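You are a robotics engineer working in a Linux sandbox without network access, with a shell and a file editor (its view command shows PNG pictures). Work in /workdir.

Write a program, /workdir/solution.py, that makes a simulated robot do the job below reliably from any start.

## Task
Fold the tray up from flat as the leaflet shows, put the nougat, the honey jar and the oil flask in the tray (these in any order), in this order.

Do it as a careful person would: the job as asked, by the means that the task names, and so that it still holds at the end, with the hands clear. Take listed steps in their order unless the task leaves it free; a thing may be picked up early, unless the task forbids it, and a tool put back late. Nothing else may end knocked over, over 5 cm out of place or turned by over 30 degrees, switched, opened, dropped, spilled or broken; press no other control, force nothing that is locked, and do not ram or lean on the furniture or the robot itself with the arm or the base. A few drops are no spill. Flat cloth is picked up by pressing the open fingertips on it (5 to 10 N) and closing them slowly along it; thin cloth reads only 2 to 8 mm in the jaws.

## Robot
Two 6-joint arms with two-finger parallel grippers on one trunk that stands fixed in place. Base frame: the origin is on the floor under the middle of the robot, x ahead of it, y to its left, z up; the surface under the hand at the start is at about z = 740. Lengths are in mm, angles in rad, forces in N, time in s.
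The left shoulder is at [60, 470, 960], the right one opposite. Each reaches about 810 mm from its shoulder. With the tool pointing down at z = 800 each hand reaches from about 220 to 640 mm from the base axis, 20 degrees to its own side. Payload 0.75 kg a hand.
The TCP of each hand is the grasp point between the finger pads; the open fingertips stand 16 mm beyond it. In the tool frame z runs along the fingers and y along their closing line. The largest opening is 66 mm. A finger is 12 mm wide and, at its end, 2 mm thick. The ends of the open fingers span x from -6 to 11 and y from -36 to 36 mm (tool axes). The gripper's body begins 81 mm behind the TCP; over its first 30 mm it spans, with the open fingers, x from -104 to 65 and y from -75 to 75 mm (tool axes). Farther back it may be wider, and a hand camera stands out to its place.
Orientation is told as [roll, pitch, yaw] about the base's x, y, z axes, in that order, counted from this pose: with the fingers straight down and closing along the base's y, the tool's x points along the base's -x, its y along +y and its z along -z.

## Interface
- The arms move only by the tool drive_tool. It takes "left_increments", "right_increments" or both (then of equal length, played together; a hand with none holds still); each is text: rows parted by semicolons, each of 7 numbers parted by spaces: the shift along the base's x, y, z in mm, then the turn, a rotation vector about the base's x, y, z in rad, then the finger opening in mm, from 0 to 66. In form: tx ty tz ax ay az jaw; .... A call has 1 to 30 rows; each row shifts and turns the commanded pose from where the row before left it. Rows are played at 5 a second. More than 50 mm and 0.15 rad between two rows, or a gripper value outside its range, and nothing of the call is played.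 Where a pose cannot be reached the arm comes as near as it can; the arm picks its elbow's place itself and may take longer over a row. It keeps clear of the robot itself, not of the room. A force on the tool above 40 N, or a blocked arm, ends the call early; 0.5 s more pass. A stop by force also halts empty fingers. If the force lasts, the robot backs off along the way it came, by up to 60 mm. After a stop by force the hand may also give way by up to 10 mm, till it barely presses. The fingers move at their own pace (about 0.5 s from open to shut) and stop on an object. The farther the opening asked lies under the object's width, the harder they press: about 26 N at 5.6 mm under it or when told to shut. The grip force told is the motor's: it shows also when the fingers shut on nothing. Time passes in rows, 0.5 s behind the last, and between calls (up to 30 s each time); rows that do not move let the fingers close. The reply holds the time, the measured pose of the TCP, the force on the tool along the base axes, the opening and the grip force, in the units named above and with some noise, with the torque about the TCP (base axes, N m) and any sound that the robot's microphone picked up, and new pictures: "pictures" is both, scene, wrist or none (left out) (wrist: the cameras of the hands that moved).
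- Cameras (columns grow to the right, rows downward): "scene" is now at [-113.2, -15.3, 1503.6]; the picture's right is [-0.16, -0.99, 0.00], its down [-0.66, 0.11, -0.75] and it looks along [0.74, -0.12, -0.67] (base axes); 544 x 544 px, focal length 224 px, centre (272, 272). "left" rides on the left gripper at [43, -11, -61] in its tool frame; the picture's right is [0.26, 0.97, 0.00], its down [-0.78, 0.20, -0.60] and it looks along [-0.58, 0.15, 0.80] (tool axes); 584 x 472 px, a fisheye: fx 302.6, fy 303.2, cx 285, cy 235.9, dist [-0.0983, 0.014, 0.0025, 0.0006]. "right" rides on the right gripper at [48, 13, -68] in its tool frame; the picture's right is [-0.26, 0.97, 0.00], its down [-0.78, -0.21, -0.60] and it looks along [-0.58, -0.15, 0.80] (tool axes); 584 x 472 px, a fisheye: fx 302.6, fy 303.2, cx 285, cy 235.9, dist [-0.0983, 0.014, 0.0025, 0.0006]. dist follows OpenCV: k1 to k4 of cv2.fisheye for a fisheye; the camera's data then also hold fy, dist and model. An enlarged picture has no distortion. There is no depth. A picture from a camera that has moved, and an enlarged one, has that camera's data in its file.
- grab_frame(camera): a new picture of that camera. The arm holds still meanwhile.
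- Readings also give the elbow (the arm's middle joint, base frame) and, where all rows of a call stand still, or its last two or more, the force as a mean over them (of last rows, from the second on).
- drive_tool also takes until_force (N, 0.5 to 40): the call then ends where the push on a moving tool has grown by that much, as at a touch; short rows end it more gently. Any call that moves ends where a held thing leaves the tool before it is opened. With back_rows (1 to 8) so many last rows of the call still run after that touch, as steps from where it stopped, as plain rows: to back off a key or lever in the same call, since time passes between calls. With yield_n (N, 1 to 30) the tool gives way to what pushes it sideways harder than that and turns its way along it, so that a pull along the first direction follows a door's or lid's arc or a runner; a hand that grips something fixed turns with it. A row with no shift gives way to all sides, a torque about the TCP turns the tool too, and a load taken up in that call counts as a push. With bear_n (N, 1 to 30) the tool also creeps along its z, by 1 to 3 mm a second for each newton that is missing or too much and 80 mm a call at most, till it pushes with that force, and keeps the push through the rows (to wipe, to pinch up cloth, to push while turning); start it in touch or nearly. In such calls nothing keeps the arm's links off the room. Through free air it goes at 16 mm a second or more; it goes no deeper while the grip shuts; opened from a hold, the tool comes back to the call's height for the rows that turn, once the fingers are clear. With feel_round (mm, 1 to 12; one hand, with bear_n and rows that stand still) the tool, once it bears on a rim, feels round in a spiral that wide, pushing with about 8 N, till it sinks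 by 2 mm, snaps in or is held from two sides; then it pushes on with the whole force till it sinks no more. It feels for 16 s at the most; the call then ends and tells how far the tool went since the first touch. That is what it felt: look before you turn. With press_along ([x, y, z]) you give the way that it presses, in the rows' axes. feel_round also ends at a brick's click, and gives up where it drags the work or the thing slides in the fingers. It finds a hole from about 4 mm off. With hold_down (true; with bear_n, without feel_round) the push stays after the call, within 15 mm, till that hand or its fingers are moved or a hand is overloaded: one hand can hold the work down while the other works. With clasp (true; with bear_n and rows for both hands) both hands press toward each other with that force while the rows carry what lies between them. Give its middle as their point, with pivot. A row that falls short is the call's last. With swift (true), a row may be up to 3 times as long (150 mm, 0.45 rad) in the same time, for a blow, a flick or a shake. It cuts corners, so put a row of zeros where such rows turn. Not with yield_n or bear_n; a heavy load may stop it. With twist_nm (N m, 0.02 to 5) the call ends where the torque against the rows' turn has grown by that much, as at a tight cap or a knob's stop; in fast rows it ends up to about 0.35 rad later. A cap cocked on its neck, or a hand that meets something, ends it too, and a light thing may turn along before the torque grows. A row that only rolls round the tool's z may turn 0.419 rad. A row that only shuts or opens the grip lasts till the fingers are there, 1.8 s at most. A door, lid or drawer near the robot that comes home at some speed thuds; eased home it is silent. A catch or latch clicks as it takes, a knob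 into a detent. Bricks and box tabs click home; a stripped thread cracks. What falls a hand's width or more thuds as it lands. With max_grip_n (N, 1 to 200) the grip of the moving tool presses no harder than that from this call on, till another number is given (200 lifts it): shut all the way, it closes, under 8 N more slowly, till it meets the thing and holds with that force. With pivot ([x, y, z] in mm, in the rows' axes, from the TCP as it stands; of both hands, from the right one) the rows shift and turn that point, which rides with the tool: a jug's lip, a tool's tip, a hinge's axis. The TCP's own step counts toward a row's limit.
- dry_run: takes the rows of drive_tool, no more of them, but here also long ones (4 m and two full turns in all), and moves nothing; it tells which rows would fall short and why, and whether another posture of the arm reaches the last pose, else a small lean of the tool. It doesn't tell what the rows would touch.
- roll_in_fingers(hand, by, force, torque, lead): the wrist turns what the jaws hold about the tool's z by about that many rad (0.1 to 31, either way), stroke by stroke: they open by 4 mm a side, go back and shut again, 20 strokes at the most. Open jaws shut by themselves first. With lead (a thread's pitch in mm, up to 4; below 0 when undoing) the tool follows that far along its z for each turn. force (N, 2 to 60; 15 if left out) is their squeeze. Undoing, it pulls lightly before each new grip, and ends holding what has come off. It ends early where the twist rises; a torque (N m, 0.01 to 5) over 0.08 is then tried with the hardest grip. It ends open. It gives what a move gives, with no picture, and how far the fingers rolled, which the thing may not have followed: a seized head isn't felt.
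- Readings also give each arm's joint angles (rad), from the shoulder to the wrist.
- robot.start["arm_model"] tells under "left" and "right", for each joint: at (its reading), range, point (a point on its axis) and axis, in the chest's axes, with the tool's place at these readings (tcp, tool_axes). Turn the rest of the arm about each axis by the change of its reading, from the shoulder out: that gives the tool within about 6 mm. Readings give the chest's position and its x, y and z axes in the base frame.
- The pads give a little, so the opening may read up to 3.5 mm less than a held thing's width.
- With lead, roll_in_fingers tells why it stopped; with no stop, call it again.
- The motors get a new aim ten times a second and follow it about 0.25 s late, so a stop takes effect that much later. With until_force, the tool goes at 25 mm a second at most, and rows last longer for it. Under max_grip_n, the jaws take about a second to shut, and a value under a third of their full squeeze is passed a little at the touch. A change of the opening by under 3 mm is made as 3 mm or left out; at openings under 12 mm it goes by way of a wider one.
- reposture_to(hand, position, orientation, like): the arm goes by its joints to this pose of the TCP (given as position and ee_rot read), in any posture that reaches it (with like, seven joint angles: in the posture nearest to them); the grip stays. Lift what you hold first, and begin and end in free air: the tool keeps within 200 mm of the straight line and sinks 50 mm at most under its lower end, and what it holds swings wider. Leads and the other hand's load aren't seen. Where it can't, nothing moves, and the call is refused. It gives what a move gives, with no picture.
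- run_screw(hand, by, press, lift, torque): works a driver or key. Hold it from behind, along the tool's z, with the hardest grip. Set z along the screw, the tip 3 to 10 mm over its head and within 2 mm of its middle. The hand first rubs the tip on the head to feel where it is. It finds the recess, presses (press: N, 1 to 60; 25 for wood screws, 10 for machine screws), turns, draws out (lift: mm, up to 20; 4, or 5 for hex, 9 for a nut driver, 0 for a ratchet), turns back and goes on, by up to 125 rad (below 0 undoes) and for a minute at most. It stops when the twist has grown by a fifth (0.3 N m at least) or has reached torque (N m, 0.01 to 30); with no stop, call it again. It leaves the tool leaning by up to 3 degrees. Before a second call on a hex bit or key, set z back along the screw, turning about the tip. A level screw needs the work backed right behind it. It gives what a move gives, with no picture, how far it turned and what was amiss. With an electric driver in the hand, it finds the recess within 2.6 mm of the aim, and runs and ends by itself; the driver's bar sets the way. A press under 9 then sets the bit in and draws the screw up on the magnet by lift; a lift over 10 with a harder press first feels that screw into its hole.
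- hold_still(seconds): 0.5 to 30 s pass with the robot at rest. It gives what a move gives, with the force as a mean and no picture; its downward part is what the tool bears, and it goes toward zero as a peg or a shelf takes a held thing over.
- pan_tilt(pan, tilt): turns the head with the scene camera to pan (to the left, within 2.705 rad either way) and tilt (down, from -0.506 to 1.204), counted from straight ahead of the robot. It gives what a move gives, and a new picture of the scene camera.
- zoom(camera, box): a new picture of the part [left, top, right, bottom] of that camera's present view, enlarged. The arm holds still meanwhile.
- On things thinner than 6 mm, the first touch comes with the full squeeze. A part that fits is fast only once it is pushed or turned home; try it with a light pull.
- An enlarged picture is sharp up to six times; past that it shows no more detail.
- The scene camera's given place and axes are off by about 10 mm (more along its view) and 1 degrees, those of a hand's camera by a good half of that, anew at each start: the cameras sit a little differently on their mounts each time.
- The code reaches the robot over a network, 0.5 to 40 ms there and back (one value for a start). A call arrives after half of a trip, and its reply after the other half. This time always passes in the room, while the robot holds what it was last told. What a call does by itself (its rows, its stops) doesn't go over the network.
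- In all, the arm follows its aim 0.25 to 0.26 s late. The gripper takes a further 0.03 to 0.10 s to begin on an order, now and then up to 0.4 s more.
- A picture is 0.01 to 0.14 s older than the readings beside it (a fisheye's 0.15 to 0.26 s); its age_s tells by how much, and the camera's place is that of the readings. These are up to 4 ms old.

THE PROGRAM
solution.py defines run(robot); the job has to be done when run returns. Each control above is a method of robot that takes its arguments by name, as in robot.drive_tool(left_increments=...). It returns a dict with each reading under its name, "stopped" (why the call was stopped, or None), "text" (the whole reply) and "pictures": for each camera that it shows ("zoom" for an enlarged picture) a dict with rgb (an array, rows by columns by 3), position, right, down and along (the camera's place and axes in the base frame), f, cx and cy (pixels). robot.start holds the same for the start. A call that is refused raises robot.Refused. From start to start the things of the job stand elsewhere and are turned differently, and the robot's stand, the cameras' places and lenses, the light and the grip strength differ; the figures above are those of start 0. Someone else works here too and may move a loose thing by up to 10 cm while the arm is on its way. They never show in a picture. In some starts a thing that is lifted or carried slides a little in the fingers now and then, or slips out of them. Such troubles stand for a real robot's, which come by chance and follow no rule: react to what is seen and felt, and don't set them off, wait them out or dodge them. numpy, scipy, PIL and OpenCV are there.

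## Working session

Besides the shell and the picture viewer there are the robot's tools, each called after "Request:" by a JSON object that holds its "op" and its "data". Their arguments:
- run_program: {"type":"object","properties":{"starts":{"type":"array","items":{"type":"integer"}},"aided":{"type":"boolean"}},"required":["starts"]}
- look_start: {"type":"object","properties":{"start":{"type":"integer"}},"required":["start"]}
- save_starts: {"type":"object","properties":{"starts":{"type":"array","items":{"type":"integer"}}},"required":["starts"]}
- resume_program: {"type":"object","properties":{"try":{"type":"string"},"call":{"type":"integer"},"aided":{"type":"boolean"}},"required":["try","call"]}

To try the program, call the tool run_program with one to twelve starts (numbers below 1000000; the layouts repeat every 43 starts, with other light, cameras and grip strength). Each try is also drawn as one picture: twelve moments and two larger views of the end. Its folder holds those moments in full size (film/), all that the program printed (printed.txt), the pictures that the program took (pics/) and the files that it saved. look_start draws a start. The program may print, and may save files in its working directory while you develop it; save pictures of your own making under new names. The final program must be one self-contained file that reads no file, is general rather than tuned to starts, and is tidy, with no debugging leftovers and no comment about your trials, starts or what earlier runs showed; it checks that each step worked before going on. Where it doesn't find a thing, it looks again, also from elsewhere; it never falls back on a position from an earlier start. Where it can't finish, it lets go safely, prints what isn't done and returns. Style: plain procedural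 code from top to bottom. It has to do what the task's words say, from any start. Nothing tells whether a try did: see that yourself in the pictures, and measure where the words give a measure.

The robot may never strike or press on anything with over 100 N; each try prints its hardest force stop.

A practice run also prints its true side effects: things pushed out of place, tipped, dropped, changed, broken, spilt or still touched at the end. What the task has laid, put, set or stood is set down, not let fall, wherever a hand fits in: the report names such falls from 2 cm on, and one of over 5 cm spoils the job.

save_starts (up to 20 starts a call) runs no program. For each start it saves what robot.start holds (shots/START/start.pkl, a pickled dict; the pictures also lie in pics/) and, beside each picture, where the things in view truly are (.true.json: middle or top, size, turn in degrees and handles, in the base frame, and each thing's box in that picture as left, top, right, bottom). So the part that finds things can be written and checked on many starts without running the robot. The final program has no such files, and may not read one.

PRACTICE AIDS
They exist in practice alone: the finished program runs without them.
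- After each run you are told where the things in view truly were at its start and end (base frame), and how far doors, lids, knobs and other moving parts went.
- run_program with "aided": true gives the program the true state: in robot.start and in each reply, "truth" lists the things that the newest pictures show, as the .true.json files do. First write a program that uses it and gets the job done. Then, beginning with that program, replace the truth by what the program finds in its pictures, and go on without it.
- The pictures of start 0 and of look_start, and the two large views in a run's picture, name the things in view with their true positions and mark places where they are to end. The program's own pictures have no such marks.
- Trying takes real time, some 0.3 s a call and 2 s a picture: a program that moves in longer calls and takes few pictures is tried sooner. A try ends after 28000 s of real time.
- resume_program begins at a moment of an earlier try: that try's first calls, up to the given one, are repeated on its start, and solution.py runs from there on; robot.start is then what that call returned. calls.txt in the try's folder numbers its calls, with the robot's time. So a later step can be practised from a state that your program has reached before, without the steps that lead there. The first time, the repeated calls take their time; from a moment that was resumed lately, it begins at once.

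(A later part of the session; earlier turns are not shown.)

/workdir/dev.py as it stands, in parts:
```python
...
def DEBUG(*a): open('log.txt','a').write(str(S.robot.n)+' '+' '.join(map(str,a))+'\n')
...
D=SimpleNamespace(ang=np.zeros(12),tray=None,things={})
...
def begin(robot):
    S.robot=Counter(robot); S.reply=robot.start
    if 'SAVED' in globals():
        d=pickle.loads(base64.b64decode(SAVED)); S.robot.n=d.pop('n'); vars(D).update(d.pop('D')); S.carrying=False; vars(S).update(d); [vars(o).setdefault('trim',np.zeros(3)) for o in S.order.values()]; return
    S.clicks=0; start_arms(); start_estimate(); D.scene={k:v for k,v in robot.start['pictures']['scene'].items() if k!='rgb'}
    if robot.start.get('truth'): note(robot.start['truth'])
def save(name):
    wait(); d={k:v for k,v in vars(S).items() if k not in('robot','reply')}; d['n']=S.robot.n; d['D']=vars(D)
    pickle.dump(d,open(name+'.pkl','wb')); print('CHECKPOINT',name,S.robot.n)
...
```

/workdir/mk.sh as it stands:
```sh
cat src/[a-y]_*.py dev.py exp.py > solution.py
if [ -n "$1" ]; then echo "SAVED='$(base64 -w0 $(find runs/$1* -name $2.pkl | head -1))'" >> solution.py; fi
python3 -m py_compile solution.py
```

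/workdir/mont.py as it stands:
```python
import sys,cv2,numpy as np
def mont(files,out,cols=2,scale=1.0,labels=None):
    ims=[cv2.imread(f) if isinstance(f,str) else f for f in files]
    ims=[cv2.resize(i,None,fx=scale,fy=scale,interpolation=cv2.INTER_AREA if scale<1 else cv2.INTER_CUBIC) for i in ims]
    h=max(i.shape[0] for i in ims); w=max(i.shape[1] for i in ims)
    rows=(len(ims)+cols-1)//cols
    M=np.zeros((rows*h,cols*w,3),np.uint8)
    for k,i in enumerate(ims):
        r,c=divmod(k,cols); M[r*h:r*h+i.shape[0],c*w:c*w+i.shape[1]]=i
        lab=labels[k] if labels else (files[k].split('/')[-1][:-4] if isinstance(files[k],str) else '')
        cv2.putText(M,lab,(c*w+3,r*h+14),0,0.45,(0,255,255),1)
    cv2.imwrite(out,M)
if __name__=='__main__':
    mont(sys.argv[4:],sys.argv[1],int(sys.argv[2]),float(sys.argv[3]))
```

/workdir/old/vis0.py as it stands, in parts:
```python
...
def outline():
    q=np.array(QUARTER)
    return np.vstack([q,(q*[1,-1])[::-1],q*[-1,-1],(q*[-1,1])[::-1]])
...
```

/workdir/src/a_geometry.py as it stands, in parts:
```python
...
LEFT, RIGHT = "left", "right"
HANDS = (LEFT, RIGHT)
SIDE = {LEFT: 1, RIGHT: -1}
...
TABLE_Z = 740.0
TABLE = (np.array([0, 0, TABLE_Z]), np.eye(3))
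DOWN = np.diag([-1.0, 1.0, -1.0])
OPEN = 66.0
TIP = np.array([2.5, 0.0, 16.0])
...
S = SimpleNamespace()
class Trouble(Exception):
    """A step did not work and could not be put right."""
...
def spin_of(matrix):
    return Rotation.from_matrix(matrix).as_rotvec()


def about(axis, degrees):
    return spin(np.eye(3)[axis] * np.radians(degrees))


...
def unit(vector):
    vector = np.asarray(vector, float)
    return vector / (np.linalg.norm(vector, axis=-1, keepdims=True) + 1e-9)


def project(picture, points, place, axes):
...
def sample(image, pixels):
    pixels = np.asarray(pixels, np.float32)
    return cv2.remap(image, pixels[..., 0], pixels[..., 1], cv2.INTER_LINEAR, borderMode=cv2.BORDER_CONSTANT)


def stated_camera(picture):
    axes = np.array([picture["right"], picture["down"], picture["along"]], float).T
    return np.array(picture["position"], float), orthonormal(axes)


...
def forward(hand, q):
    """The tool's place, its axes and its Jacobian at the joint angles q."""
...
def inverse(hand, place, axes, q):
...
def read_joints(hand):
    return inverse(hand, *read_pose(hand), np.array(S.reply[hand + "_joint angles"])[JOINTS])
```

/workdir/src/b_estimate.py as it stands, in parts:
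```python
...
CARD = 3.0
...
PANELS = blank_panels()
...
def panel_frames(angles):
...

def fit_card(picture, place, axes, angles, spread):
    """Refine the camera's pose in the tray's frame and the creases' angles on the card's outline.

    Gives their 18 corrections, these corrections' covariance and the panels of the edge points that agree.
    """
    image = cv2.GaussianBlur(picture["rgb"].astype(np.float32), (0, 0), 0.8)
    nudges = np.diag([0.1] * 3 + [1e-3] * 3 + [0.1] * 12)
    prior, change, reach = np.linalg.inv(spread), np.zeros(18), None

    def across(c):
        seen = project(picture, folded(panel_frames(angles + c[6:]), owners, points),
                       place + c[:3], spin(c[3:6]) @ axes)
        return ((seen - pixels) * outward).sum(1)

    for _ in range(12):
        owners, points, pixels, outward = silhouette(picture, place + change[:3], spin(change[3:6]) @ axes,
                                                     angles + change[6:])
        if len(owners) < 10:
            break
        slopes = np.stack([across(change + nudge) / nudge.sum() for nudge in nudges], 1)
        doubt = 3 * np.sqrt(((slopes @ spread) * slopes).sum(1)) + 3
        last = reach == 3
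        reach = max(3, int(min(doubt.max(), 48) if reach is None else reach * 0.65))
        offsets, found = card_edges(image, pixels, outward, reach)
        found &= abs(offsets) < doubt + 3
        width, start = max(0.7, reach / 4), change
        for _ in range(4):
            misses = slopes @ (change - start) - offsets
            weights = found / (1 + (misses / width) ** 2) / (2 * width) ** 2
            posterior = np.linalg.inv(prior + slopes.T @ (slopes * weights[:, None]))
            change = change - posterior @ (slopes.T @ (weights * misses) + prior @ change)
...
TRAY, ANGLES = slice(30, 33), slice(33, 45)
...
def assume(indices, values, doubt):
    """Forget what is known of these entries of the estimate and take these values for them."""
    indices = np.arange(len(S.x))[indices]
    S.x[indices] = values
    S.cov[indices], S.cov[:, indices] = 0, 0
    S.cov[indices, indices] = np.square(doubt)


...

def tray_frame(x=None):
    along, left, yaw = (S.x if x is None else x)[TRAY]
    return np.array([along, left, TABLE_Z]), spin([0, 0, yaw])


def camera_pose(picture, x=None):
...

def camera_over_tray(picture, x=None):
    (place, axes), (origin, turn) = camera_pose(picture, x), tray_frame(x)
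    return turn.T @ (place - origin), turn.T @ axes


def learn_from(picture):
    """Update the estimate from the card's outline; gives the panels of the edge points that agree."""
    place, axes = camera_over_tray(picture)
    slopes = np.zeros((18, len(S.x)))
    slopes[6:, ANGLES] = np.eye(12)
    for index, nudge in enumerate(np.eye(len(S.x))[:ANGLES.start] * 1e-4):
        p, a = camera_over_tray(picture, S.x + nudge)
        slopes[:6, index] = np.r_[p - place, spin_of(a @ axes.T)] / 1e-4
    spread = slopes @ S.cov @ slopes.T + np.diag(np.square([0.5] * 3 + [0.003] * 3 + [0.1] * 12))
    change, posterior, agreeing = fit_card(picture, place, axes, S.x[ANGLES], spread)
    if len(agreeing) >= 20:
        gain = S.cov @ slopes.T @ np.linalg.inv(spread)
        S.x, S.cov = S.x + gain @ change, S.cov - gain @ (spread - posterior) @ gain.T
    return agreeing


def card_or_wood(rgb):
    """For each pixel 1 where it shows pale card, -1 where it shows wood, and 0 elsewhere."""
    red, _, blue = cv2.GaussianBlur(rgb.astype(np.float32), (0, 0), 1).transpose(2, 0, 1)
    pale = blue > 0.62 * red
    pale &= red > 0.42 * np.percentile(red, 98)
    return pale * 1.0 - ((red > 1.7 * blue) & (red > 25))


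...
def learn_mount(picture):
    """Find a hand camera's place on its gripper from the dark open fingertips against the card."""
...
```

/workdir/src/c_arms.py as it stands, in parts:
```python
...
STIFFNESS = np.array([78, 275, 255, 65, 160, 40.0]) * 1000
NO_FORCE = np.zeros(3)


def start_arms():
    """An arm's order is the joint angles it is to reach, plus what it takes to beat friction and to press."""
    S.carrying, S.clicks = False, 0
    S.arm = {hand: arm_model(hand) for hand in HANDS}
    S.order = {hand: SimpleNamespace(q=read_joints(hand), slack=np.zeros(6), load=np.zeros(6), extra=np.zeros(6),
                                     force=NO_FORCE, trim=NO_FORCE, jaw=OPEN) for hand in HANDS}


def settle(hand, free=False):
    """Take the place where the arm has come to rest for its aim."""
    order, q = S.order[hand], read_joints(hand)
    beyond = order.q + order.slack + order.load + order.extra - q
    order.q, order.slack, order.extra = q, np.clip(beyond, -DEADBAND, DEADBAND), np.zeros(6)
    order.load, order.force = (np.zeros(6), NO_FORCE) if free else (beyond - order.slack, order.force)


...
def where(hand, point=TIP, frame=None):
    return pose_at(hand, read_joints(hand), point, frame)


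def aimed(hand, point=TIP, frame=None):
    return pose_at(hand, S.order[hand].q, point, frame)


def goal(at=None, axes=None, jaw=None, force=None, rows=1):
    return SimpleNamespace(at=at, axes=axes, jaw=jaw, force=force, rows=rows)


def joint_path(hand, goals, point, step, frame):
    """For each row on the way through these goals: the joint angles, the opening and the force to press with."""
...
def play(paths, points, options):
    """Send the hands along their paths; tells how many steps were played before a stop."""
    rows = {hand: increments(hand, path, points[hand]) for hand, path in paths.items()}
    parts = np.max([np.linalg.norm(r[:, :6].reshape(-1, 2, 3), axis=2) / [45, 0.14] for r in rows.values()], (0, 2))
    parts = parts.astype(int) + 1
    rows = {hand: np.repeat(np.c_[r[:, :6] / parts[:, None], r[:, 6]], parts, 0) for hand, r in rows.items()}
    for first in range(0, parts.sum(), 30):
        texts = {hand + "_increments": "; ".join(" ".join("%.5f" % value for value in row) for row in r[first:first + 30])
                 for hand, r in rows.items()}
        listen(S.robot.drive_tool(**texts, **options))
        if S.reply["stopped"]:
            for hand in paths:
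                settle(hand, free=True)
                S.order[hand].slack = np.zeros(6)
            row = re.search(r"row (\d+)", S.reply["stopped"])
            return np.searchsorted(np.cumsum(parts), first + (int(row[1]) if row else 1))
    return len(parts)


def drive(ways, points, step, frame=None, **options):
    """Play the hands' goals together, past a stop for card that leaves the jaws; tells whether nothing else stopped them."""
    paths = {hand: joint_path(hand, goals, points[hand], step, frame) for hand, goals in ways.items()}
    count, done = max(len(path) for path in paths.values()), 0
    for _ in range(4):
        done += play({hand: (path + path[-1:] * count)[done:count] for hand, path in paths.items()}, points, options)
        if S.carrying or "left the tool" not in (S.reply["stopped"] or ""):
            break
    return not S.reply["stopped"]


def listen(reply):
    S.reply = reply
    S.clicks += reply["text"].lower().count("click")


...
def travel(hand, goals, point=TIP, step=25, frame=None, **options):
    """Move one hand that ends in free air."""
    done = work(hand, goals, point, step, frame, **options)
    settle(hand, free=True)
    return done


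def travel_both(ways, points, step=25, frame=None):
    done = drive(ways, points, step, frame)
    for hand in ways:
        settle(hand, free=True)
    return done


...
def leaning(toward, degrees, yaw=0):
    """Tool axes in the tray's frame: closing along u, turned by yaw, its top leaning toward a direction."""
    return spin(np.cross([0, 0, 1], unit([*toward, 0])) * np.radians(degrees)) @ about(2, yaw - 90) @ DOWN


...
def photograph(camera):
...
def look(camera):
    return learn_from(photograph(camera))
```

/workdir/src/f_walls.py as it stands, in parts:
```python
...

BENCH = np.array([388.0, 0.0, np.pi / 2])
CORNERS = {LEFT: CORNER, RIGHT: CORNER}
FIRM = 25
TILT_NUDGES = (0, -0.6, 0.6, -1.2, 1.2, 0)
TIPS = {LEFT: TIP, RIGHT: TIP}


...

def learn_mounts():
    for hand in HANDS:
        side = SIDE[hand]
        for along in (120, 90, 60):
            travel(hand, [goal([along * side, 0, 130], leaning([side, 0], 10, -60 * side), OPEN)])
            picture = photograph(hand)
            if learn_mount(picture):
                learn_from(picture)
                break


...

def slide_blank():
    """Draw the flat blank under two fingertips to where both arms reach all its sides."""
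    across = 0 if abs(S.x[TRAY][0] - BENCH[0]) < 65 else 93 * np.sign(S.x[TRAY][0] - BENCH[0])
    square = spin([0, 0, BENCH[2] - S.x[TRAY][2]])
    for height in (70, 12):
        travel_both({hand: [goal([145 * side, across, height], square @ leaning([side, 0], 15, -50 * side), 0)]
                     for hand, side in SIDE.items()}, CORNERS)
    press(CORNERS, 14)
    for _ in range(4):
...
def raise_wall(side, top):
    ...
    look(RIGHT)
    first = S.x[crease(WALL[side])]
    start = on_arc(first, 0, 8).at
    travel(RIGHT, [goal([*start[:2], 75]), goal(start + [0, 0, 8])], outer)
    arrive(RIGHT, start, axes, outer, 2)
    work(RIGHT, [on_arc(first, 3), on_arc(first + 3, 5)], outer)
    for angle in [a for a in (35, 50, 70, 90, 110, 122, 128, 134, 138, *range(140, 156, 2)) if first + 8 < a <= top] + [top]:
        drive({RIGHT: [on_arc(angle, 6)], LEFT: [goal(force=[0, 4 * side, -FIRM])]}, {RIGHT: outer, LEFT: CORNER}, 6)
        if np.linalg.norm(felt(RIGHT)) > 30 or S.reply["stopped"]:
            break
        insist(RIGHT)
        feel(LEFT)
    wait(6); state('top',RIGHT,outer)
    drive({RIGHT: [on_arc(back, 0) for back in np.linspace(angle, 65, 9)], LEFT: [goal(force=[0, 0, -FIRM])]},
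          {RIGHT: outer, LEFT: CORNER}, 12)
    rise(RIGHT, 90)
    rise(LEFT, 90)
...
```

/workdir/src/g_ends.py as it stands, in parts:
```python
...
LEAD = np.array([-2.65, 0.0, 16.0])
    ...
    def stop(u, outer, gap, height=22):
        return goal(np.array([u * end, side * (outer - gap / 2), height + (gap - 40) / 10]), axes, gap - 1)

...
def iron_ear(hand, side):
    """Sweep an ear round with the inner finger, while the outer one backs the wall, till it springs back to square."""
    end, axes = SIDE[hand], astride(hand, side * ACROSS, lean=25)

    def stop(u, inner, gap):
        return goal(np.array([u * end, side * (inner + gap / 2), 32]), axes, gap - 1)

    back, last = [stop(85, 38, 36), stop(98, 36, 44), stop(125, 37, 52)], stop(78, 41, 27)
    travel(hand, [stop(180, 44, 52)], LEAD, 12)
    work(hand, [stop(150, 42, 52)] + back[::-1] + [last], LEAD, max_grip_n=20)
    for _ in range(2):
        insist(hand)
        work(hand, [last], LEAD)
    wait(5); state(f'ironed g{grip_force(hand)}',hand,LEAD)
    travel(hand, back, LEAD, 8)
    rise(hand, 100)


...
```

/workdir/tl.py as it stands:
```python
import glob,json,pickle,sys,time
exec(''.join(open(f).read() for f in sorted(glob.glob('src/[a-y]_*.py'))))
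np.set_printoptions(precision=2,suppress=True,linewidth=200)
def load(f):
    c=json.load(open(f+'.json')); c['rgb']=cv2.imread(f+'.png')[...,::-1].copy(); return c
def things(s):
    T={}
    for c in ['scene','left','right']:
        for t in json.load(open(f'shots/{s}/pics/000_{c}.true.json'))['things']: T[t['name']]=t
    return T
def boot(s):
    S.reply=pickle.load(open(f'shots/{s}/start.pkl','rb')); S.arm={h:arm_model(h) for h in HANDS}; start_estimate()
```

```bash
cd /workdir && ls runs/059_start14/pics/*.png | tail -22 | xargs -n1 basename | tr '\n' ' '; python3 mont.py tmp/m.png 3 0.75 runs/059_start14/pics/{435_left,439_left,454_left,560_right,564_right,580_right}.png
```

```text
486_left.png 487_zoom.png 491_left.png 502_zoom.png 506_left.png 507_zoom.png 522_left.png 534_zoom.png 537_right.png 559_zoom.png 562_right.png 574_right.png 575_zoom.png 596_zoom.png 599_zoom.png 609_zoom.png 616_right.png 617_zoom.png 620_right.png 632_zoom.png 636_right.png 637_zoom.png [ WARN:0@0.006] global loadsave.cpp:275 findDecoder imread_('runs/059_start14/pics/435_left.png'): can't open/read file: check file path/integrity
[ WARN:0@0.006] global loadsave.cpp:275 findDecoder imread_('runs/059_start14/pics/439_left.png'): can't open/read file: check file path/integrity
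[ WARN:0@0.006] global loadsave.cpp:275 findDecoder imread_('runs/059_start14/pics/454_left.png'): can't open/read file: check file path/integrity
[ WARN:0@0.006] global loadsave.cpp:275 findDecoder imread_('runs/059_start14/pics/560_right.png'): can't open/read file: check file path/integrity
[ WARN:0@0.006] global loadsave.cpp:275 findDecoder imread_('runs/059_start14/pics/564_right.png'): can't open/read file: check file path/integrity
[ WARN:0@0.006] global loadsave.cpp:275 findDecoder imread_('runs/059_start14/pics/580_right.png'): can't open/read file: check file path/integrity
Traceback (most recent call last):
  File "/workdir/mont.py", line 14, in <module>
    mont(sys.argv[4:],sys.argv[1],int(sys.argv[2]),float(sys.argv[3]))
    ~~~~^^^^^^^^^^^^^^^^^^^^^^^^^^^^^^^^^^^^^^^^^^^^^^^^^^^^^^^^^^^^^^
  File "/workdir/mont.py", line 4, in mont
    ims=[cv2.resize(i,None,fx=scale,fy=scale,interpolation=cv2.INTER_AREA if scale<1 else cv2.INTER_CUBIC) for i in ims]
         ~~~~~~~~~~^^^^^^^^^^^^^^^^^^^^^^^^^^^^^^^^^^^^^^^^^^^^^^^^^^^^^^^^^^^^^^^^^^^^^^^^^^^^^^^^^^^^^^^
cv2.error: OpenCV(4.12.0) /io/opencv/modules/imgproc/src/resize.cpp:4208: error: (-215:Assertion failed) !ssize.empty() in function 'resize'
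```

View /workdir/tmp/m.png

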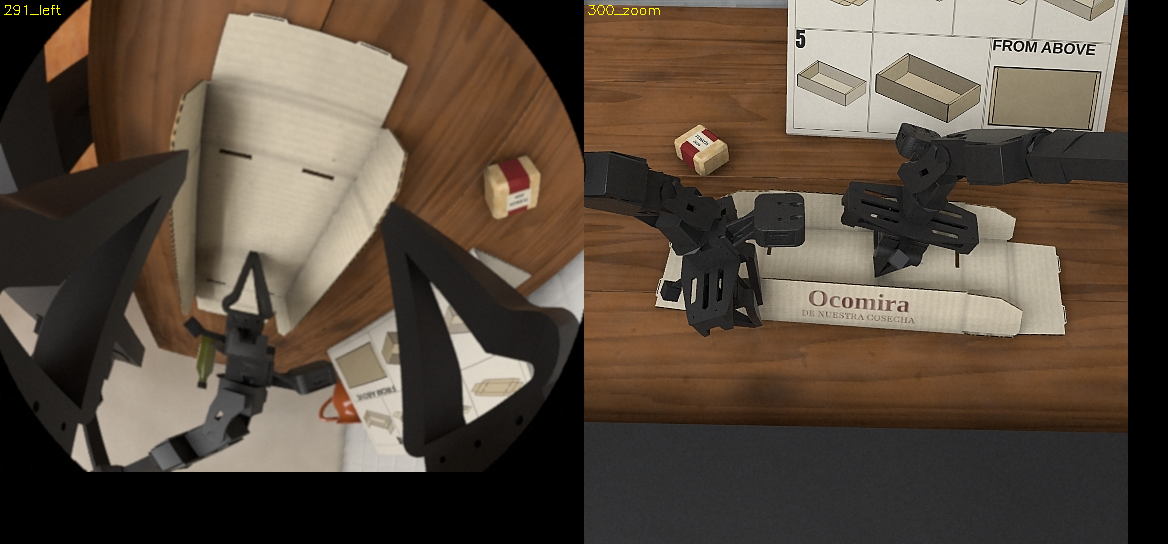

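```bash
cd /workdir && python3 mont.py tmp/m.png 3 0.75 runs/059_start14/pics/{486_left,491_left,506_left,616_right,620_right,636_right}.png
```

```text
(no output)
```

View /workdir/tmp/m.png

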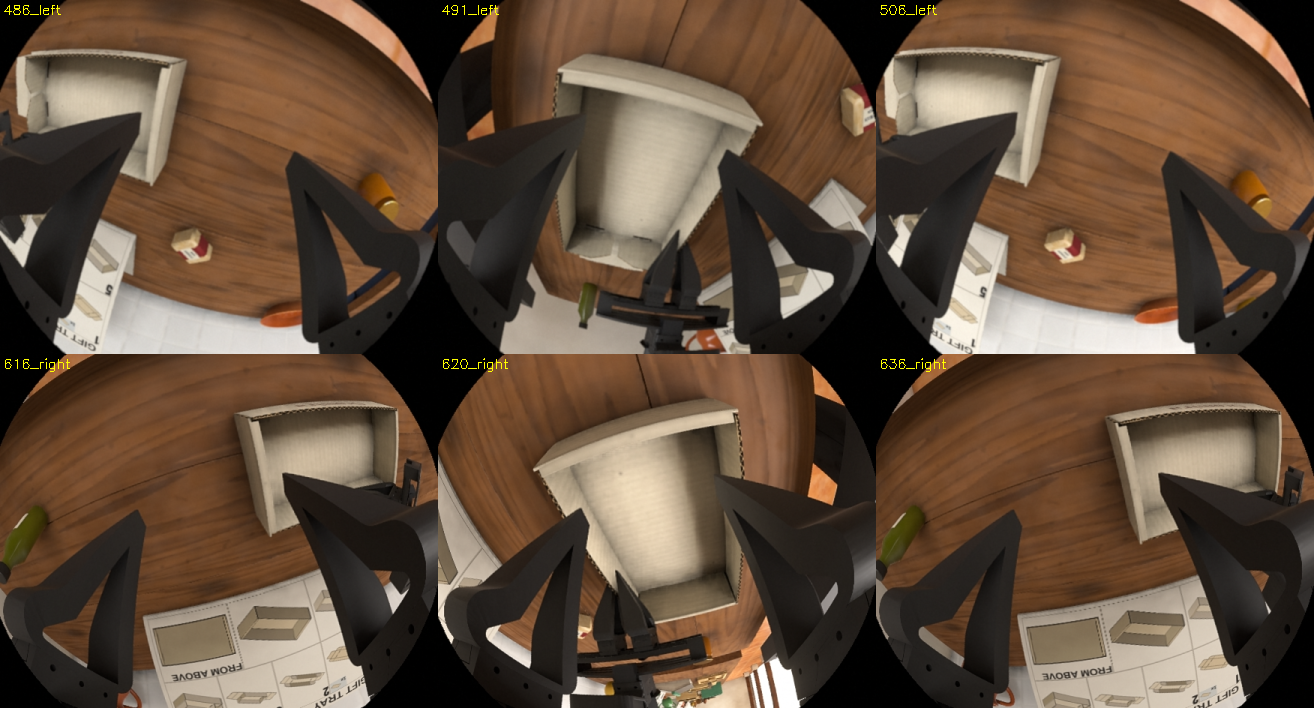

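```bash
cd /workdir && python3 - <<'E'
import re
def sub(f,a,b):
    s=open(f).read(); assert s.count(a)==1,(f,a,s.count(a)); open(f,'w').write(s.replace(a,b))
sub('src/c_arms.py','''            for hand in paths:
                settle(hand, free=True)
                S.order[hand].slack = np.zeros(6)
''','''            for hand, order in S.order.items():
                order.q, order.slack, order.load, order.extra = read_joints(hand), *np.zeros((3, 6))
                order.force = NO_FORCE if hand in paths else order.force
''')
sub('src/c_arms.py','''    """Send the hands along their paths; tells how many steps were played before a stop."""''','''    """Send the hands along their paths; tells how many steps were played before a stop, which slackens both hands."""''')
sub('src/c_arms.py','''        if S.carrying or "left the tool" not in (S.reply["stopped"] or ""):
            break
    return not S.reply["stopped"]
''','''        S.stopped = S.reply["stopped"] or ""
        for hand in set(HANDS) - set(ways):
            if S.stopped and S.order[hand].force.any():
                play({hand: joint_path(hand, [goal(rows=2)], TIP, step, frame)}, TIPS, {})
        if S.carrying or "left the tool" not in S.stopped:
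            break
    return not S.stopped
''')
sub('src/f_walls.py','TIPS = {LEFT: TIP, RIGHT: TIP}\n','')
sub('src/c_arms.py','NO_FORCE = np.zeros(3)\n','NO_FORCE = np.zeros(3)\nTIPS = {LEFT: TIP, RIGHT: TIP}\n')
sub('src/f_walls.py','or S.reply["stopped"]:','or S.stopped:')
sub('src/g_ends.py','''    back, last = [stop(85, 38, 36), stop(98, 36, 44), stop(125, 37, 52)], stop(78, 41, 27)
''','''    last = stop(78, 41, 27)
''')
sub('src/g_ends.py','[stop(150, 42, 52)] + back[::-1] + [last]','[stop(150, 42, 52), stop(125, 37, 52), stop(98, 36, 44), stop(85, 38, 36), last]')
sub('src/g_ends.py','travel(hand, back, LEAD, 8)','travel(hand, [stop(85, 39, 29), stop(98, 38, 31), stop(125, 38, 34)], LEAD, 8)')
E
cat > tmp/ortho.py <<'E'
exec(open('tl.py').read())
from mont import mont
ims=[];labs=[]
for s in map(int,sys.argv[1:]):
    r=pickle.load(open(f'shots/{s}/start.pkl','rb')); p=r['pictures']['scene']
    X,Y=np.meshgrid(np.arange(900,50,-4.),np.arange(850,-850,-4.),indexing='ij')
    im=sample(p['rgb'],project(p,np.stack([X,Y,0*X+740],-1),*stated_camera(p)))[...,::-1].copy()
    P=lambda x,y:(int((850-y)/4),int((900-x)/4))
    cv2.rectangle(im,P(520,420),P(260,-420),(0,255,0),1)
    for h in(1,-1): cv2.circle(im,P(60,470*h),550//4,(255,255,0),1)
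    for n,t in things(s).items():
        if not n.startswith('tray') and 'centre' in t: cv2.circle(im,P(*t['centre'][:2]),3,(255,0,255),-1)
    ims.append(im);labs.append(str(s))
mont(ims,'tmp/m.png',4,1,labs)
E
PYTHONPATH=. python3 tmp/ortho.py 0 1 2 3 4 5 6 7 8 9 10 11 12 13 14 15 16 17 18 19; python3 - <<'E'
exec(open('/workdir/tl.py').read())
for n,t in things(3).items():
    if not n.startswith('tray '): print(n,t)
E
```

```text
tray {'name': 'tray', 'centre': [253.0, -65.0, 741.0], 'size': [236.0, 133.0, 3.0], 'yaw': 77.0, 'tilt': 0, 'foot_top_z': [740.0, 743.0], 'box': [262, -51, 500, 87]}
nougat {'name': 'nougat', 'centre': [493.0, 203.0, 756.0], 'size': [58.0, 46.0, 32.0], 'yaw': -52.0, 'tilt': 0, 'foot_top_z': [740.0, 772.0], 'box': [518, 127, 557, 182]}
honey jar {'name': 'honey jar', 'centre': [410.0, 292.0, 772.0], 'size': [52.0, 52.0, 65.0], 'yaw': -95.0, 'tilt': 0, 'foot_top_z': [740.0, 805.0], 'box': [543, 80, 584, 135]}
oil flask {'name': 'oil flask', 'centre': [276.0, -322.0, 803.0], 'size': [39.0, 39.0, 127.0], 'yaw': 158.0, 'tilt': 0, 'foot_top_z': [740.0, 867.0], 'box': [100, 47, 187, 104]}Traceback (most recent call last):
  File "/workdir/tmp/ortho.py", line 1, in <module>
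    exec(open('tl.py').read())
    ~~~~^^^^^^^^^^^^^^^^^^^^^^
  File "<string>", line 2, in <module>
  File "<string>", line 10, in <module>
ModuleNotFoundError: No module named 'cv2'
```

View /workdir/tmp/m.png

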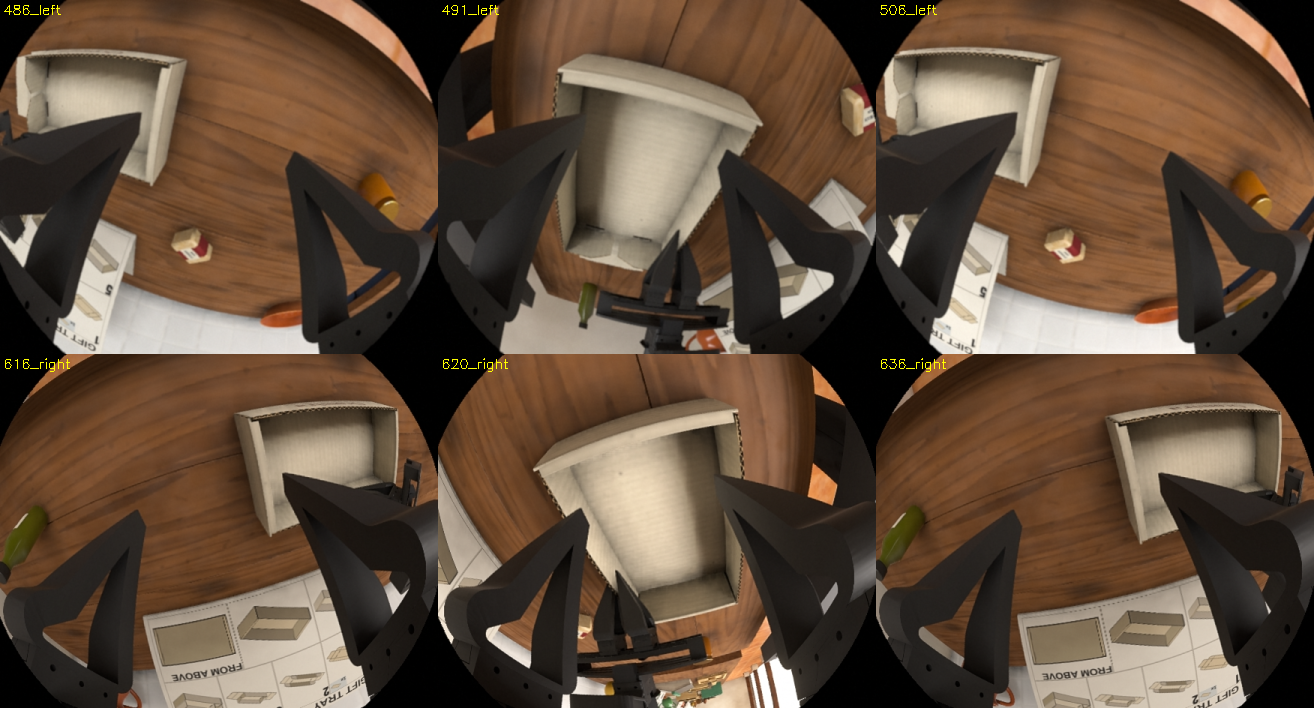

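```bash
cd /workdir && cp tmp/ortho.py ortho.py && rm tmp/m.png && python3 ortho.py 0 1 2 3 4 5 6 7 8 9 10 11 12 13 14 15 16 17 18 19
```

```text
(no output)
```

View /workdir/tmp/m.png

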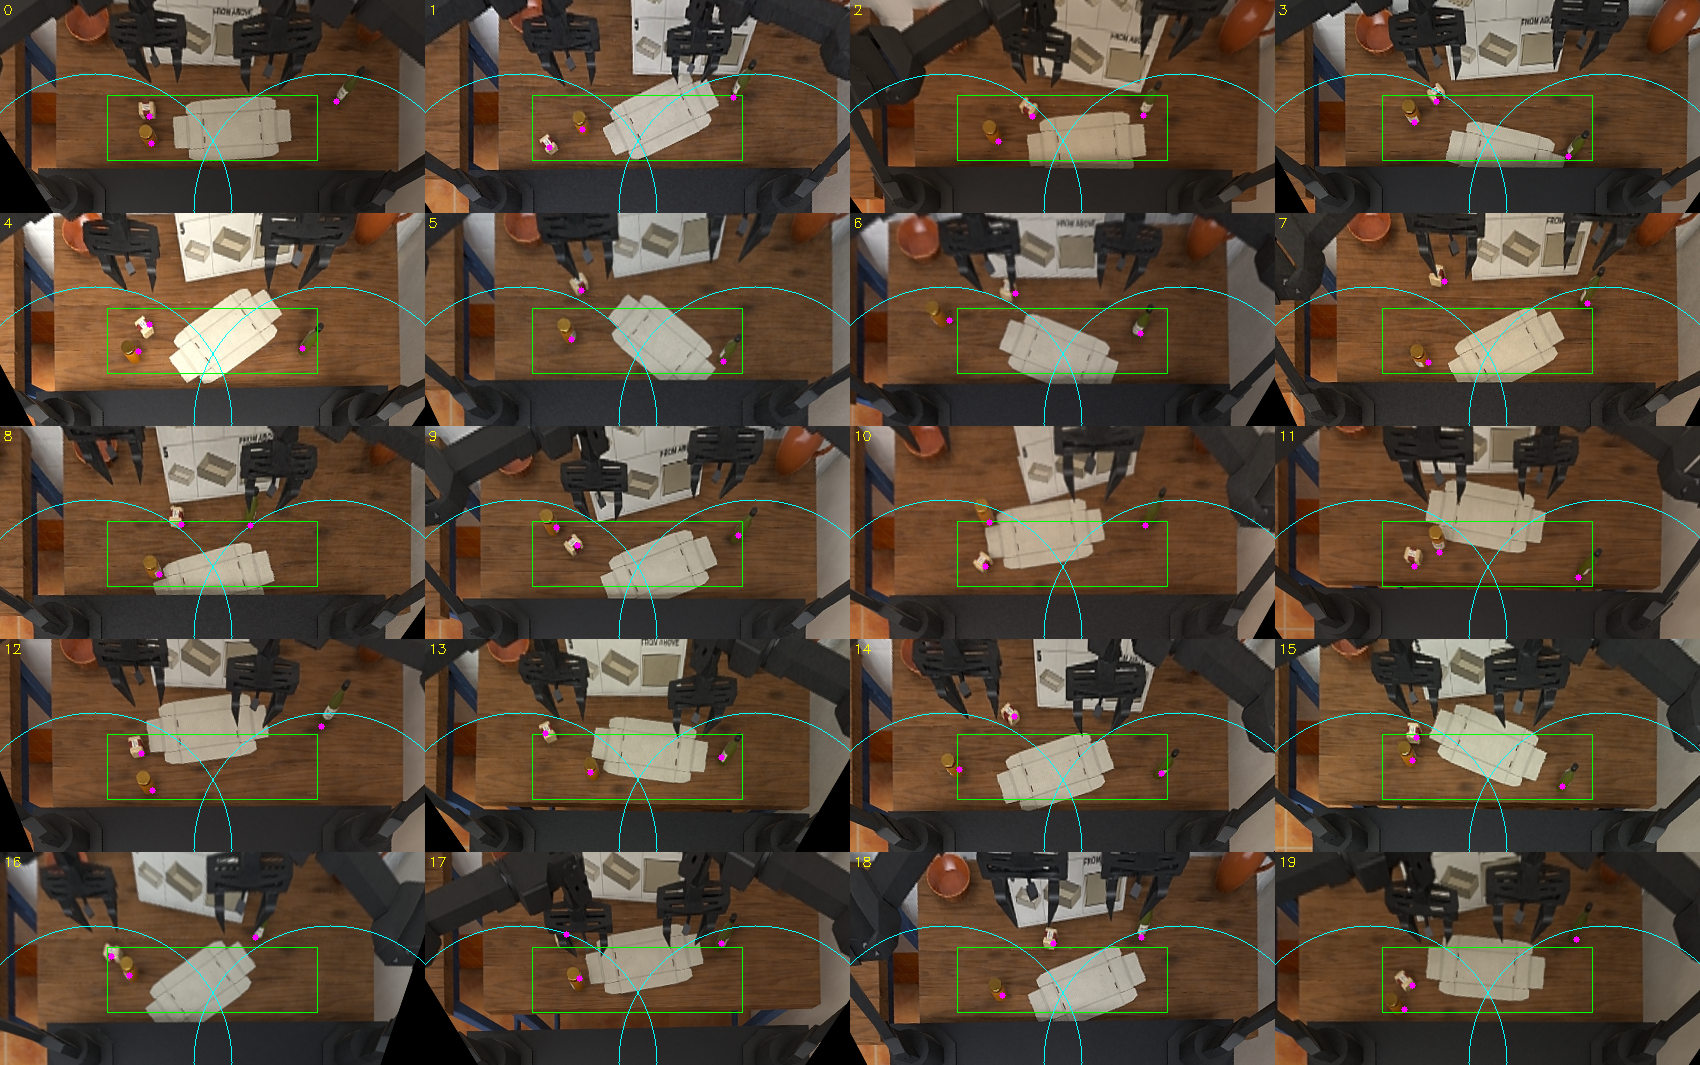

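```bash
cd /workdir && cat > src/d_survey.py <<'E'


# ---------------------------------------------------------------- surveying the table

CELL = 4.0
MAP_CORNER = np.array([100.0, -760.0])
MAP = np.dstack(np.mgrid[0:190, 0:381]) * CELL + MAP_CORNER
DECK_SHADOW = 245


def map_of(picture, image, height=0):
    """What a picture's image shows over each cell of the table."""
    points = np.dstack([MAP, np.full(MAP.shape[:2], TABLE_Z + height)])
    return sample(np.asarray(image, np.float32), project(picture, points, *camera_pose(picture)))


def on_map(image, points):
    return sample(image, ((np.atleast_2d(points)[:, :2] - MAP_CORNER) / CELL)[None, :, ::-1])[0]


def stand_by(*hands):
    """Take these hands up, out of the head camera's view of the table."""
    travel_both({hand: [goal(np.r_[aimed(hand, frame=TABLE)[0][:2], max(200, aimed(hand, frame=TABLE)[0][2])]),
                        goal([330, 240 * SIDE[hand], 400], DOWN, OPEN)] for hand in hands}, TIPS, 35, TABLE)


def enlarged(xs, ys):
    """A head camera's picture of this part of the table."""
    corners = [(x, y, TABLE_Z + z) for x in xs for y in ys for z in (0, 130)]
    pixels = np.clip(project(S.head, corners, *stated_camera(S.head)), 0, S.head["rgb"].shape[1::-1])
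    reply = S.robot.zoom(camera="scene", box=[int(value) for value in (*pixels.min(0), *pixels.max(0))])
    return dict(reply["pictures"]["zoom"], camera="scene")


def tray_shadow(picture, place, shape):
    """The cells that the tray would hide from a camera, on a map of this shape with the tray's place in its middle."""
    (origin, turn), lens = tray_frame(np.r_[S.x[:TRAY.start], place]), camera_pose(picture)[0]
    mask = np.zeros(shape, np.uint8)
    for (outline, *_), fold, shift in zip(PANELS, *panel_frames(S.x[ANGLES])):
        rays = (np.c_[outline, np.full(len(outline), CARD)] @ fold.T + shift) @ turn.T + origin - lens
        cells = (lens + rays * (TABLE_Z - lens[2]) / rays[:, 2:] - origin)[:, :2] / CELL + np.array(shape) // 2
        cv2.fillPoly(mask, [np.round(cells[:, ::-1] * 8).astype(np.int32)], 1, shift=3)
    return mask


def search_tray(picture, near, reach, yaws):
    """Find the tray, in its present shape, as pale card with wood all round; tells how well it fits, from -1 to 1."""
    signs = map_of(picture, card_or_wood(picture["rgb"])) * (MAP[..., 0] > DECK_SHADOW)
    allowed, fits = np.linalg.norm(MAP - near, axis=2) < reach, []
    for yaw in yaws:
        inside = tray_shadow(picture, [*near, yaw], (141, 141))
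        ring = cv2.dilate(inside, np.ones((11, 11))) - inside
        kernel = (inside / inside.sum() - ring / ring.sum()) / 2
        score = np.where(allowed, cv2.filter2D(signs, -1, kernel, borderType=cv2.BORDER_CONSTANT), -1)
        fits.append((score.max(), *MAP.reshape(-1, 2)[score.argmax()], yaw))
    return max(fits)
E
cat > t7.py <<'E'
exec(open('tl.py').read())
for s in range(32):
    boot(s); p=dict(S.reply['pictures']['scene'],camera='scene'); t=time.time()
    f=search_tray(p,np.array([388,0.]),330,np.radians(np.arange(0,180,3))); T=things(s)['tray']
    print(s,round(f[0],2),np.array([f[1]-T['centre'][0],f[2]-T['centre'][1],(np.degrees(f[3])-T['yaw']+90)%180-90]).round(0),round(time.time()-t,1),end=' | ')
E
python3 t7.py
```

```text
0 0.87 [ 8.  0. -1.] 0.3 | 1 0.82 [ 4. -4. -1.] 0.3 | 2 0.7 [17.  7.  0.] 0.3 | 3 0.54 [19. -3.  1.] 0.3 | 4 0.8 [-11.   8.   1.] 0.3 | 5 0.76 [19. 10.  1.] 0.2 | 6 0.7 [ 4. 26.  1.] 0.2 | 7 0.76 [ 1. 20.  0.] 0.2 | 8 0.56 [16.  8. -1.] 0.2 | 9 0.71 [-8. 11.  0.] 0.2 | 10 0.81 [8. 3. 0.] 0.3 | 11 0.82 [29. -9. -2.] 0.3 | 12 0.67 [20. 12.  2.] 0.3 | 13 0.92 [-13.  -9.  -2.] 0.3 | 14 0.82 [-3. 11.  0.] 0.3 | 15 0.86 [0. 5. 1.] 0.3 | 16 0.74 [  6. -13.   1.] 0.3 | 17 0.85 [-21.  11.   3.] 0.3 | 18 0.77 [7. 8. 0.] 0.3 | 19 0.84 [ 5. 19. -1.] 0.3 | 20 0.91 [-10.  11.   0.] 0.3 | 21 0.84 [ 9. -6.  1.] 0.3 | 22 0.92 [12. 13.  0.] 0.3 | 23 0.72 [-19. -10.   0.] 0.3 | 24 0.81 [-6. 15.  2.] 0.3 | 25 0.89 [-5. 24.  1.] 0.3 | 26 0.87 [-4. -1. -2.] 0.3 | 27 0.85 [-11.  -2.  -2.] 0.3 | 28 0.71 [-1. 13.  1.] 0.3 | 29 0.83 [-28.   8.  -1.] 0.3 | 30 0.71 [9. 4. 1.] 0.3 | 31 0.65 [14.  3. -2.] 0.3 | 
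```

```bash
cd /workdir && cat > t8.py <<'E'
exec(open('tl.py').read())
boot(0); h=LEFT; print(S.arm[h].points,S.arm[h].tcp,S.arm[h].limits.T)
for z in (10,60,160,400):
  for lean in (0,15,30,45):
    out=[]
    for d in range(100,900,10):
        A=about(1,-lean)@DOWN; P=np.array([60+d,470,740+z])-A@TIP
        q=inverse(h,P,A,S.arm[h].at); lim=S.arm[h].limits
        if np.linalg.norm(forward(h,q)[0]-P)<1 and (q>lim[:,0]+.05).all() and (q<lim[:,1]-.05).all(): out.append((d,q))
    print(z,lean,out[0][0],out[0][1][[1,2,4]],out[-1][0],out[-1][1][[1,2,4]],out[-4][1][[1,2,4]])
E
python3 t8.py
```

```text
[[  60.   470.   912. ]
 [  60.   470.   960. ]
 [ 147.5  358.1 1230.9]
 [ 270.7  200.7 1225.6]
 [ 332.3  121.9 1223. ]
 [ 331.2  123.3 1118.3]] [ 330.3  124.4 1023.3] [[-3.05 -1.82  0.03 -3.05 -1.83 -3.05]
 [ 3.05  1.22  3.11  3.05  2.2   3.05]]
10 0 100 [-0.03  3.    0.17] 590 [1.16 0.61 1.37] [0.99 0.96 1.2 ]
10 15 140 [ 0.03  3.05 -0.2 ] 640 [1.13 0.7  1.05] [0.97 1.01 0.9 ]
10 30 300 [ 0.27  2.68 -0.33] 690 [1.15 0.72 0.74] [1.01 1.02 0.59]
10 45 530 [ 0.65  1.97 -0.26] 720 [1.14 0.87 0.35] [1.02 1.12 0.22]
60 0 100 [-0.45  2.95  0.64] 590 [1.1  0.57 1.48] [0.91 0.93 1.3 ]
60 15 130 [-0.55  3.04  0.39] 650 [1.14 0.5  1.24] [0.94 0.9  1.04]
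60 30 190 [-0.31  3.04 -0.12] 700 [1.14 0.57 0.9 ] [0.96 0.93 0.73]
60 45 510 [ 0.47  2.07 -0.18] 740 [1.15 0.66 0.54] [0.99 0.98 0.38]
160 0 100 [-0.84  2.71  1.27] 580 [1.02 0.39 1.74] [0.78 0.85 1.52]
160 15 100 [-1.17  2.82  1.23] 640 [1.08 0.28 1.52] [0.8  0.82 1.25]
160 30 100 [-1.55  2.91  1.26] 690 [1.   0.51 1.1 ] [0.8  0.9  0.92]
160 45 150 [-1.56  3.03  0.9 ] 740 [1.04 0.54 0.77] [0.85 0.91 0.59]
400 0 100 [-0.76  1.86  2.05] 440 [0.45 0.6  2.1 ] [0.28 0.87 2.  ]
400 15 100 [-0.93  1.93  1.88] 510 [0.53 0.48 1.87] [0.33 0.81 1.74]
400 30 100 [-1.12  2.03  1.7 ] 580 [0.58 0.46 1.57] [0.38 0.81 1.43]
400 45 100 [-1.31  2.15  1.51] 650 [0.66 0.45 1.25] [0.44 0.82 1.09]
```

```bash
cd /workdir && cat > ed.py <<'E'
def sub(f,a,b):
    f='src/'+f+'.py' if '.' not in f else f
    s=open(f).read(); assert s.count(a)==1,(f,a,s.count(a)); open(f,'w').write(s.replace(a,b))
E
python3 - <<'E'
exec(open('/workdir/ed.py').read())
sub('b_estimate','''def fit_card(picture, place, axes, angles, spread):
    """Refine the camera's pose in the tray's frame and the creases' angles on the card's outline.

    Gives their 18 corrections, these corrections' covariance and the panels of the edge points that agree.
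    """''','''def fit_card(picture, place, axes, angles, spread, change, widest):
    """Refine 18 corrections to the camera's pose in the tray's frame and to the creases' angles on the card's outline.

    Gives the corrections, their covariance and the panels of the edge points that agree.
    """''')
sub('b_estimate','prior, change, reach = np.linalg.inv(spread), np.zeros(18), None','prior, reach = np.linalg.inv(spread), None')
sub('b_estimate','min(doubt.max(), 48)','min(doubt.max(), widest)')
sub('b_estimate','''def camera_over_tray(picture, x=None):
    (place, axes), (origin, turn) = camera_pose(picture, x), tray_frame(x)
''','''def camera_over_tray(picture, x=None, tray=None):
    (place, axes), (origin, turn) = camera_pose(picture, x), tray_frame(tray)
''')
sub('b_estimate','''def tray_frame(x=None):
    along, left, yaw = (S.x if x is None else x)[TRAY]
''','''def tray_frame(tray=None):
    along, left, yaw = S.x[TRAY] if tray is None else tray
''')
sub('b_estimate','''def learn_from(picture):
    """Update the estimate from the card's outline; gives the panels of the edge points that agree."""
    place, axes = camera_over_tray(picture)
    slopes = np.zeros((18, len(S.x)))
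    slopes[6:, ANGLES] = np.eye(12)
    for index, nudge in enumerate(np.eye(len(S.x))[:ANGLES.start] * 1e-4):
        p, a = camera_over_tray(picture, S.x + nudge)
        slopes[:6, index] = np.r_[p - place, spin_of(a @ axes.T)] / 1e-4
''','''def learn_from(picture, seen_at=None):
    """Update the estimate from the card's outline, perhaps found elsewhere; gives the panels of the edge points that agree."""
    place, axes = camera_over_tray(picture)

    def moved(x, tray):
        p, a = camera_over_tray(picture, x, tray)
        return np.r_[p - place, spin_of(a @ axes.T), x[ANGLES] - S.x[ANGLES]]

    slopes = np.stack([moved(x, x[TRAY]) for x in S.x + np.eye(len(S.x)) * 1e-4], 1) / 1e-4
''')
sub('b_estimate','fit_card(picture, place, axes, S.x[ANGLES], spread)\n','''fit_card(picture, place, axes, S.x[ANGLES], spread, moved(S.x, seen_at),
                                           48 if seen_at is None else 16)
    DEBUG('learn', picture['camera'], len(agreeing), change.round(1)[:3], np.degrees(change[3:6]).round(1), change[6:].round(0))
''')
sub('c_arms','''def goal(at=None''','''def reaches(hand, at, axes, point=TIP, frame=None):
    """Whether the arm takes this pose with room to spare in all its joints."""
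    (origin, turn), arm = frame or tray_frame(), S.arm[hand]
    place = origin + turn @ (at - axes @ point)
    q = inverse(hand, place, turn @ axes, arm.at)
    margins = np.minimum(q - arm.limits[:, 0], arm.limits[:, 1] - q) - [0.3, 0.1, 0.1, 0.5, 0.2, 0.3]
    return np.linalg.norm(forward(hand, q)[0] - place) < 1 and margins.min() > 0 and q[2] > 0.6


def within_reach(hand, at, axes):
    """A goal in the air over the tray, drawn toward the hand's shoulder as far as need be."""
    (origin, turn), at = tray_frame(), np.array(at, float)
    shoulder = turn.T @ (S.arm[hand].points[1] - origin)
    for _ in range(20):
        if reaches(hand, at, axes) and (origin + turn @ at)[0] < 520:
            break
        at += 15 * unit((shoulder - at) * [1, 1, 0])
    return goal(at, axes, OPEN)


def goal(at=None''')
sub('d_survey','tray_frame(np.r_[S.x[:TRAY.start], place])','tray_frame(place)')
sub('d_survey','''    return max(fits)
''','''    DEBUG('search', picture['camera'], np.round(max(fits), 2))
    return max(fits)[0], np.array(max(fits)[1:])


def find_blank():
    for xs, ys in (((200, 720), (-400, 400)), ((150, 800), (-700, 700))):
        picture = enlarged(xs, ys)
        fit, place = search_tray(picture, BENCH[:2], 350, np.radians(np.arange(0, 180, 3)))
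        if fit > 0.35:
            assume(TRAY, place, [40, 40, 0.08])
            if len(learn_from(picture, place)) >= 20:
                return
        listen(S.robot.pan_tilt(pan=0, tilt=0.95))
        S.head = S.reply["pictures"]["scene"]
    raise Trouble("the flat tray is not to be seen")


def look_for_tray(picture):
    """Learn from a picture in which the tray may lie some way from where it is expected."""
    fit, place = search_tray(picture, S.x[TRAY][:2], 70, S.x[TRAY][2] + np.radians(np.arange(-10, 11, 2)))
    return learn_from(picture, place)


def learn_mounts():
    for hand, side in SIDE.items():
        for along in (120, 90, 60):
            travel(hand, [within_reach(hand, [along * side, 0, 160], leaning([side, 0], 15, -60 * side))])
            picture = photograph(hand)
            if learn_mount(picture):
                break
        else:
            raise Trouble("a hand camera does not show its fingertips against the card")
        look_for_tray(picture)
        stand_by(hand)


def calibrate(poses):
    """Look at the flat blank from several postures, which shows each arm's joint offsets."""
    for u, v, z, lean, yaw in poses:
        travel_both({hand: [within_reach(hand, [u * side, v, z], leaning([side, 0], lean, -yaw * side))]
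                     for hand, side in SIDE.items()}, TIPS)
        for hand in HANDS:
            look(hand)
''')
sub('d_survey','DECK_SHADOW = 245\n','''DECK_SHADOW = 245
BENCH = np.array([388.0, 0.0, np.pi / 2])
HIGH_LOOKS = ((150, 40, 160, 20, 90), (200, 0, 170, 0, 45), (150, 0, 160, 25, 0))
LOW_LOOKS = ((220, -60, 120, 0, 90), (200, 0, 90, 30, 0), (110, 0, 100, 25, 0), (90, 60, 110, 22, 90),
             (90, -60, 110, 22, 90))
''')
s=open('/workdir/src/f_walls.py').read()
a=s.index('def learn_mounts'); b=s.index('def slide_blank')
s=s[:a]+s[b:]; s=s.replace('BENCH = np.array([388.0, 0.0, np.pi / 2])\n','')
open('/workdir/src/f_walls.py','w').write(s)
sub('dev.py',"S.clicks=0; start_arms();","S.clicks=0; S.head=robot.start['pictures']['scene']; start_arms();")
E
cat > exp.py <<'E'
def run(robot):
    begin(robot)
    stand_by(*HANDS)
    find_blank()
    def err(t): print(t,np.r_[(S.x[TRAY]-D.tray)[:2],np.degrees(S.x[TRAY]-D.tray)[2]],end=' ')
    err('blank'); learn_mounts(); err('mounts'); calibrate(HIGH_LOOKS); err('cal'); print()
    stand_by(*HANDS)
    data=[]
    def keep(tag,p): data.append((tag,p,S.x.copy(),dict(D.things)))
    for ys in((-650,0),(0,650),(-650,650)): keep('scene',enlarged((230,760),ys))
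    save('cal')
    for n in('nougat','honey jar','oil flask'):
        t=D.things[n]; c=np.array(t['centre']); h=LEFT if c[1]>0 else RIGHT
        d=c[:2]-S.arm[h].points[1][:2]; yaw=np.degrees(np.arctan2(d[1],d[0])); at=np.r_[c[:2],t['size'][2]+35]
        for lean in(0,15,30,45):
            A=about(2,yaw)@about(1,-lean)@DOWN
            if reaches(h,at,A,TIP,TABLE): break
        else: print('far',n); continue
        travel(h,[goal(np.r_[at[:2],200],A),goal(at)],TIP,30,TABLE); keep(n,photograph(h)); stand_by(h)
    pickle.dump((data,S.arm,S.mount),open('data.pkl','wb'))
E
sh mk.sh
```

```text
(no output)
```

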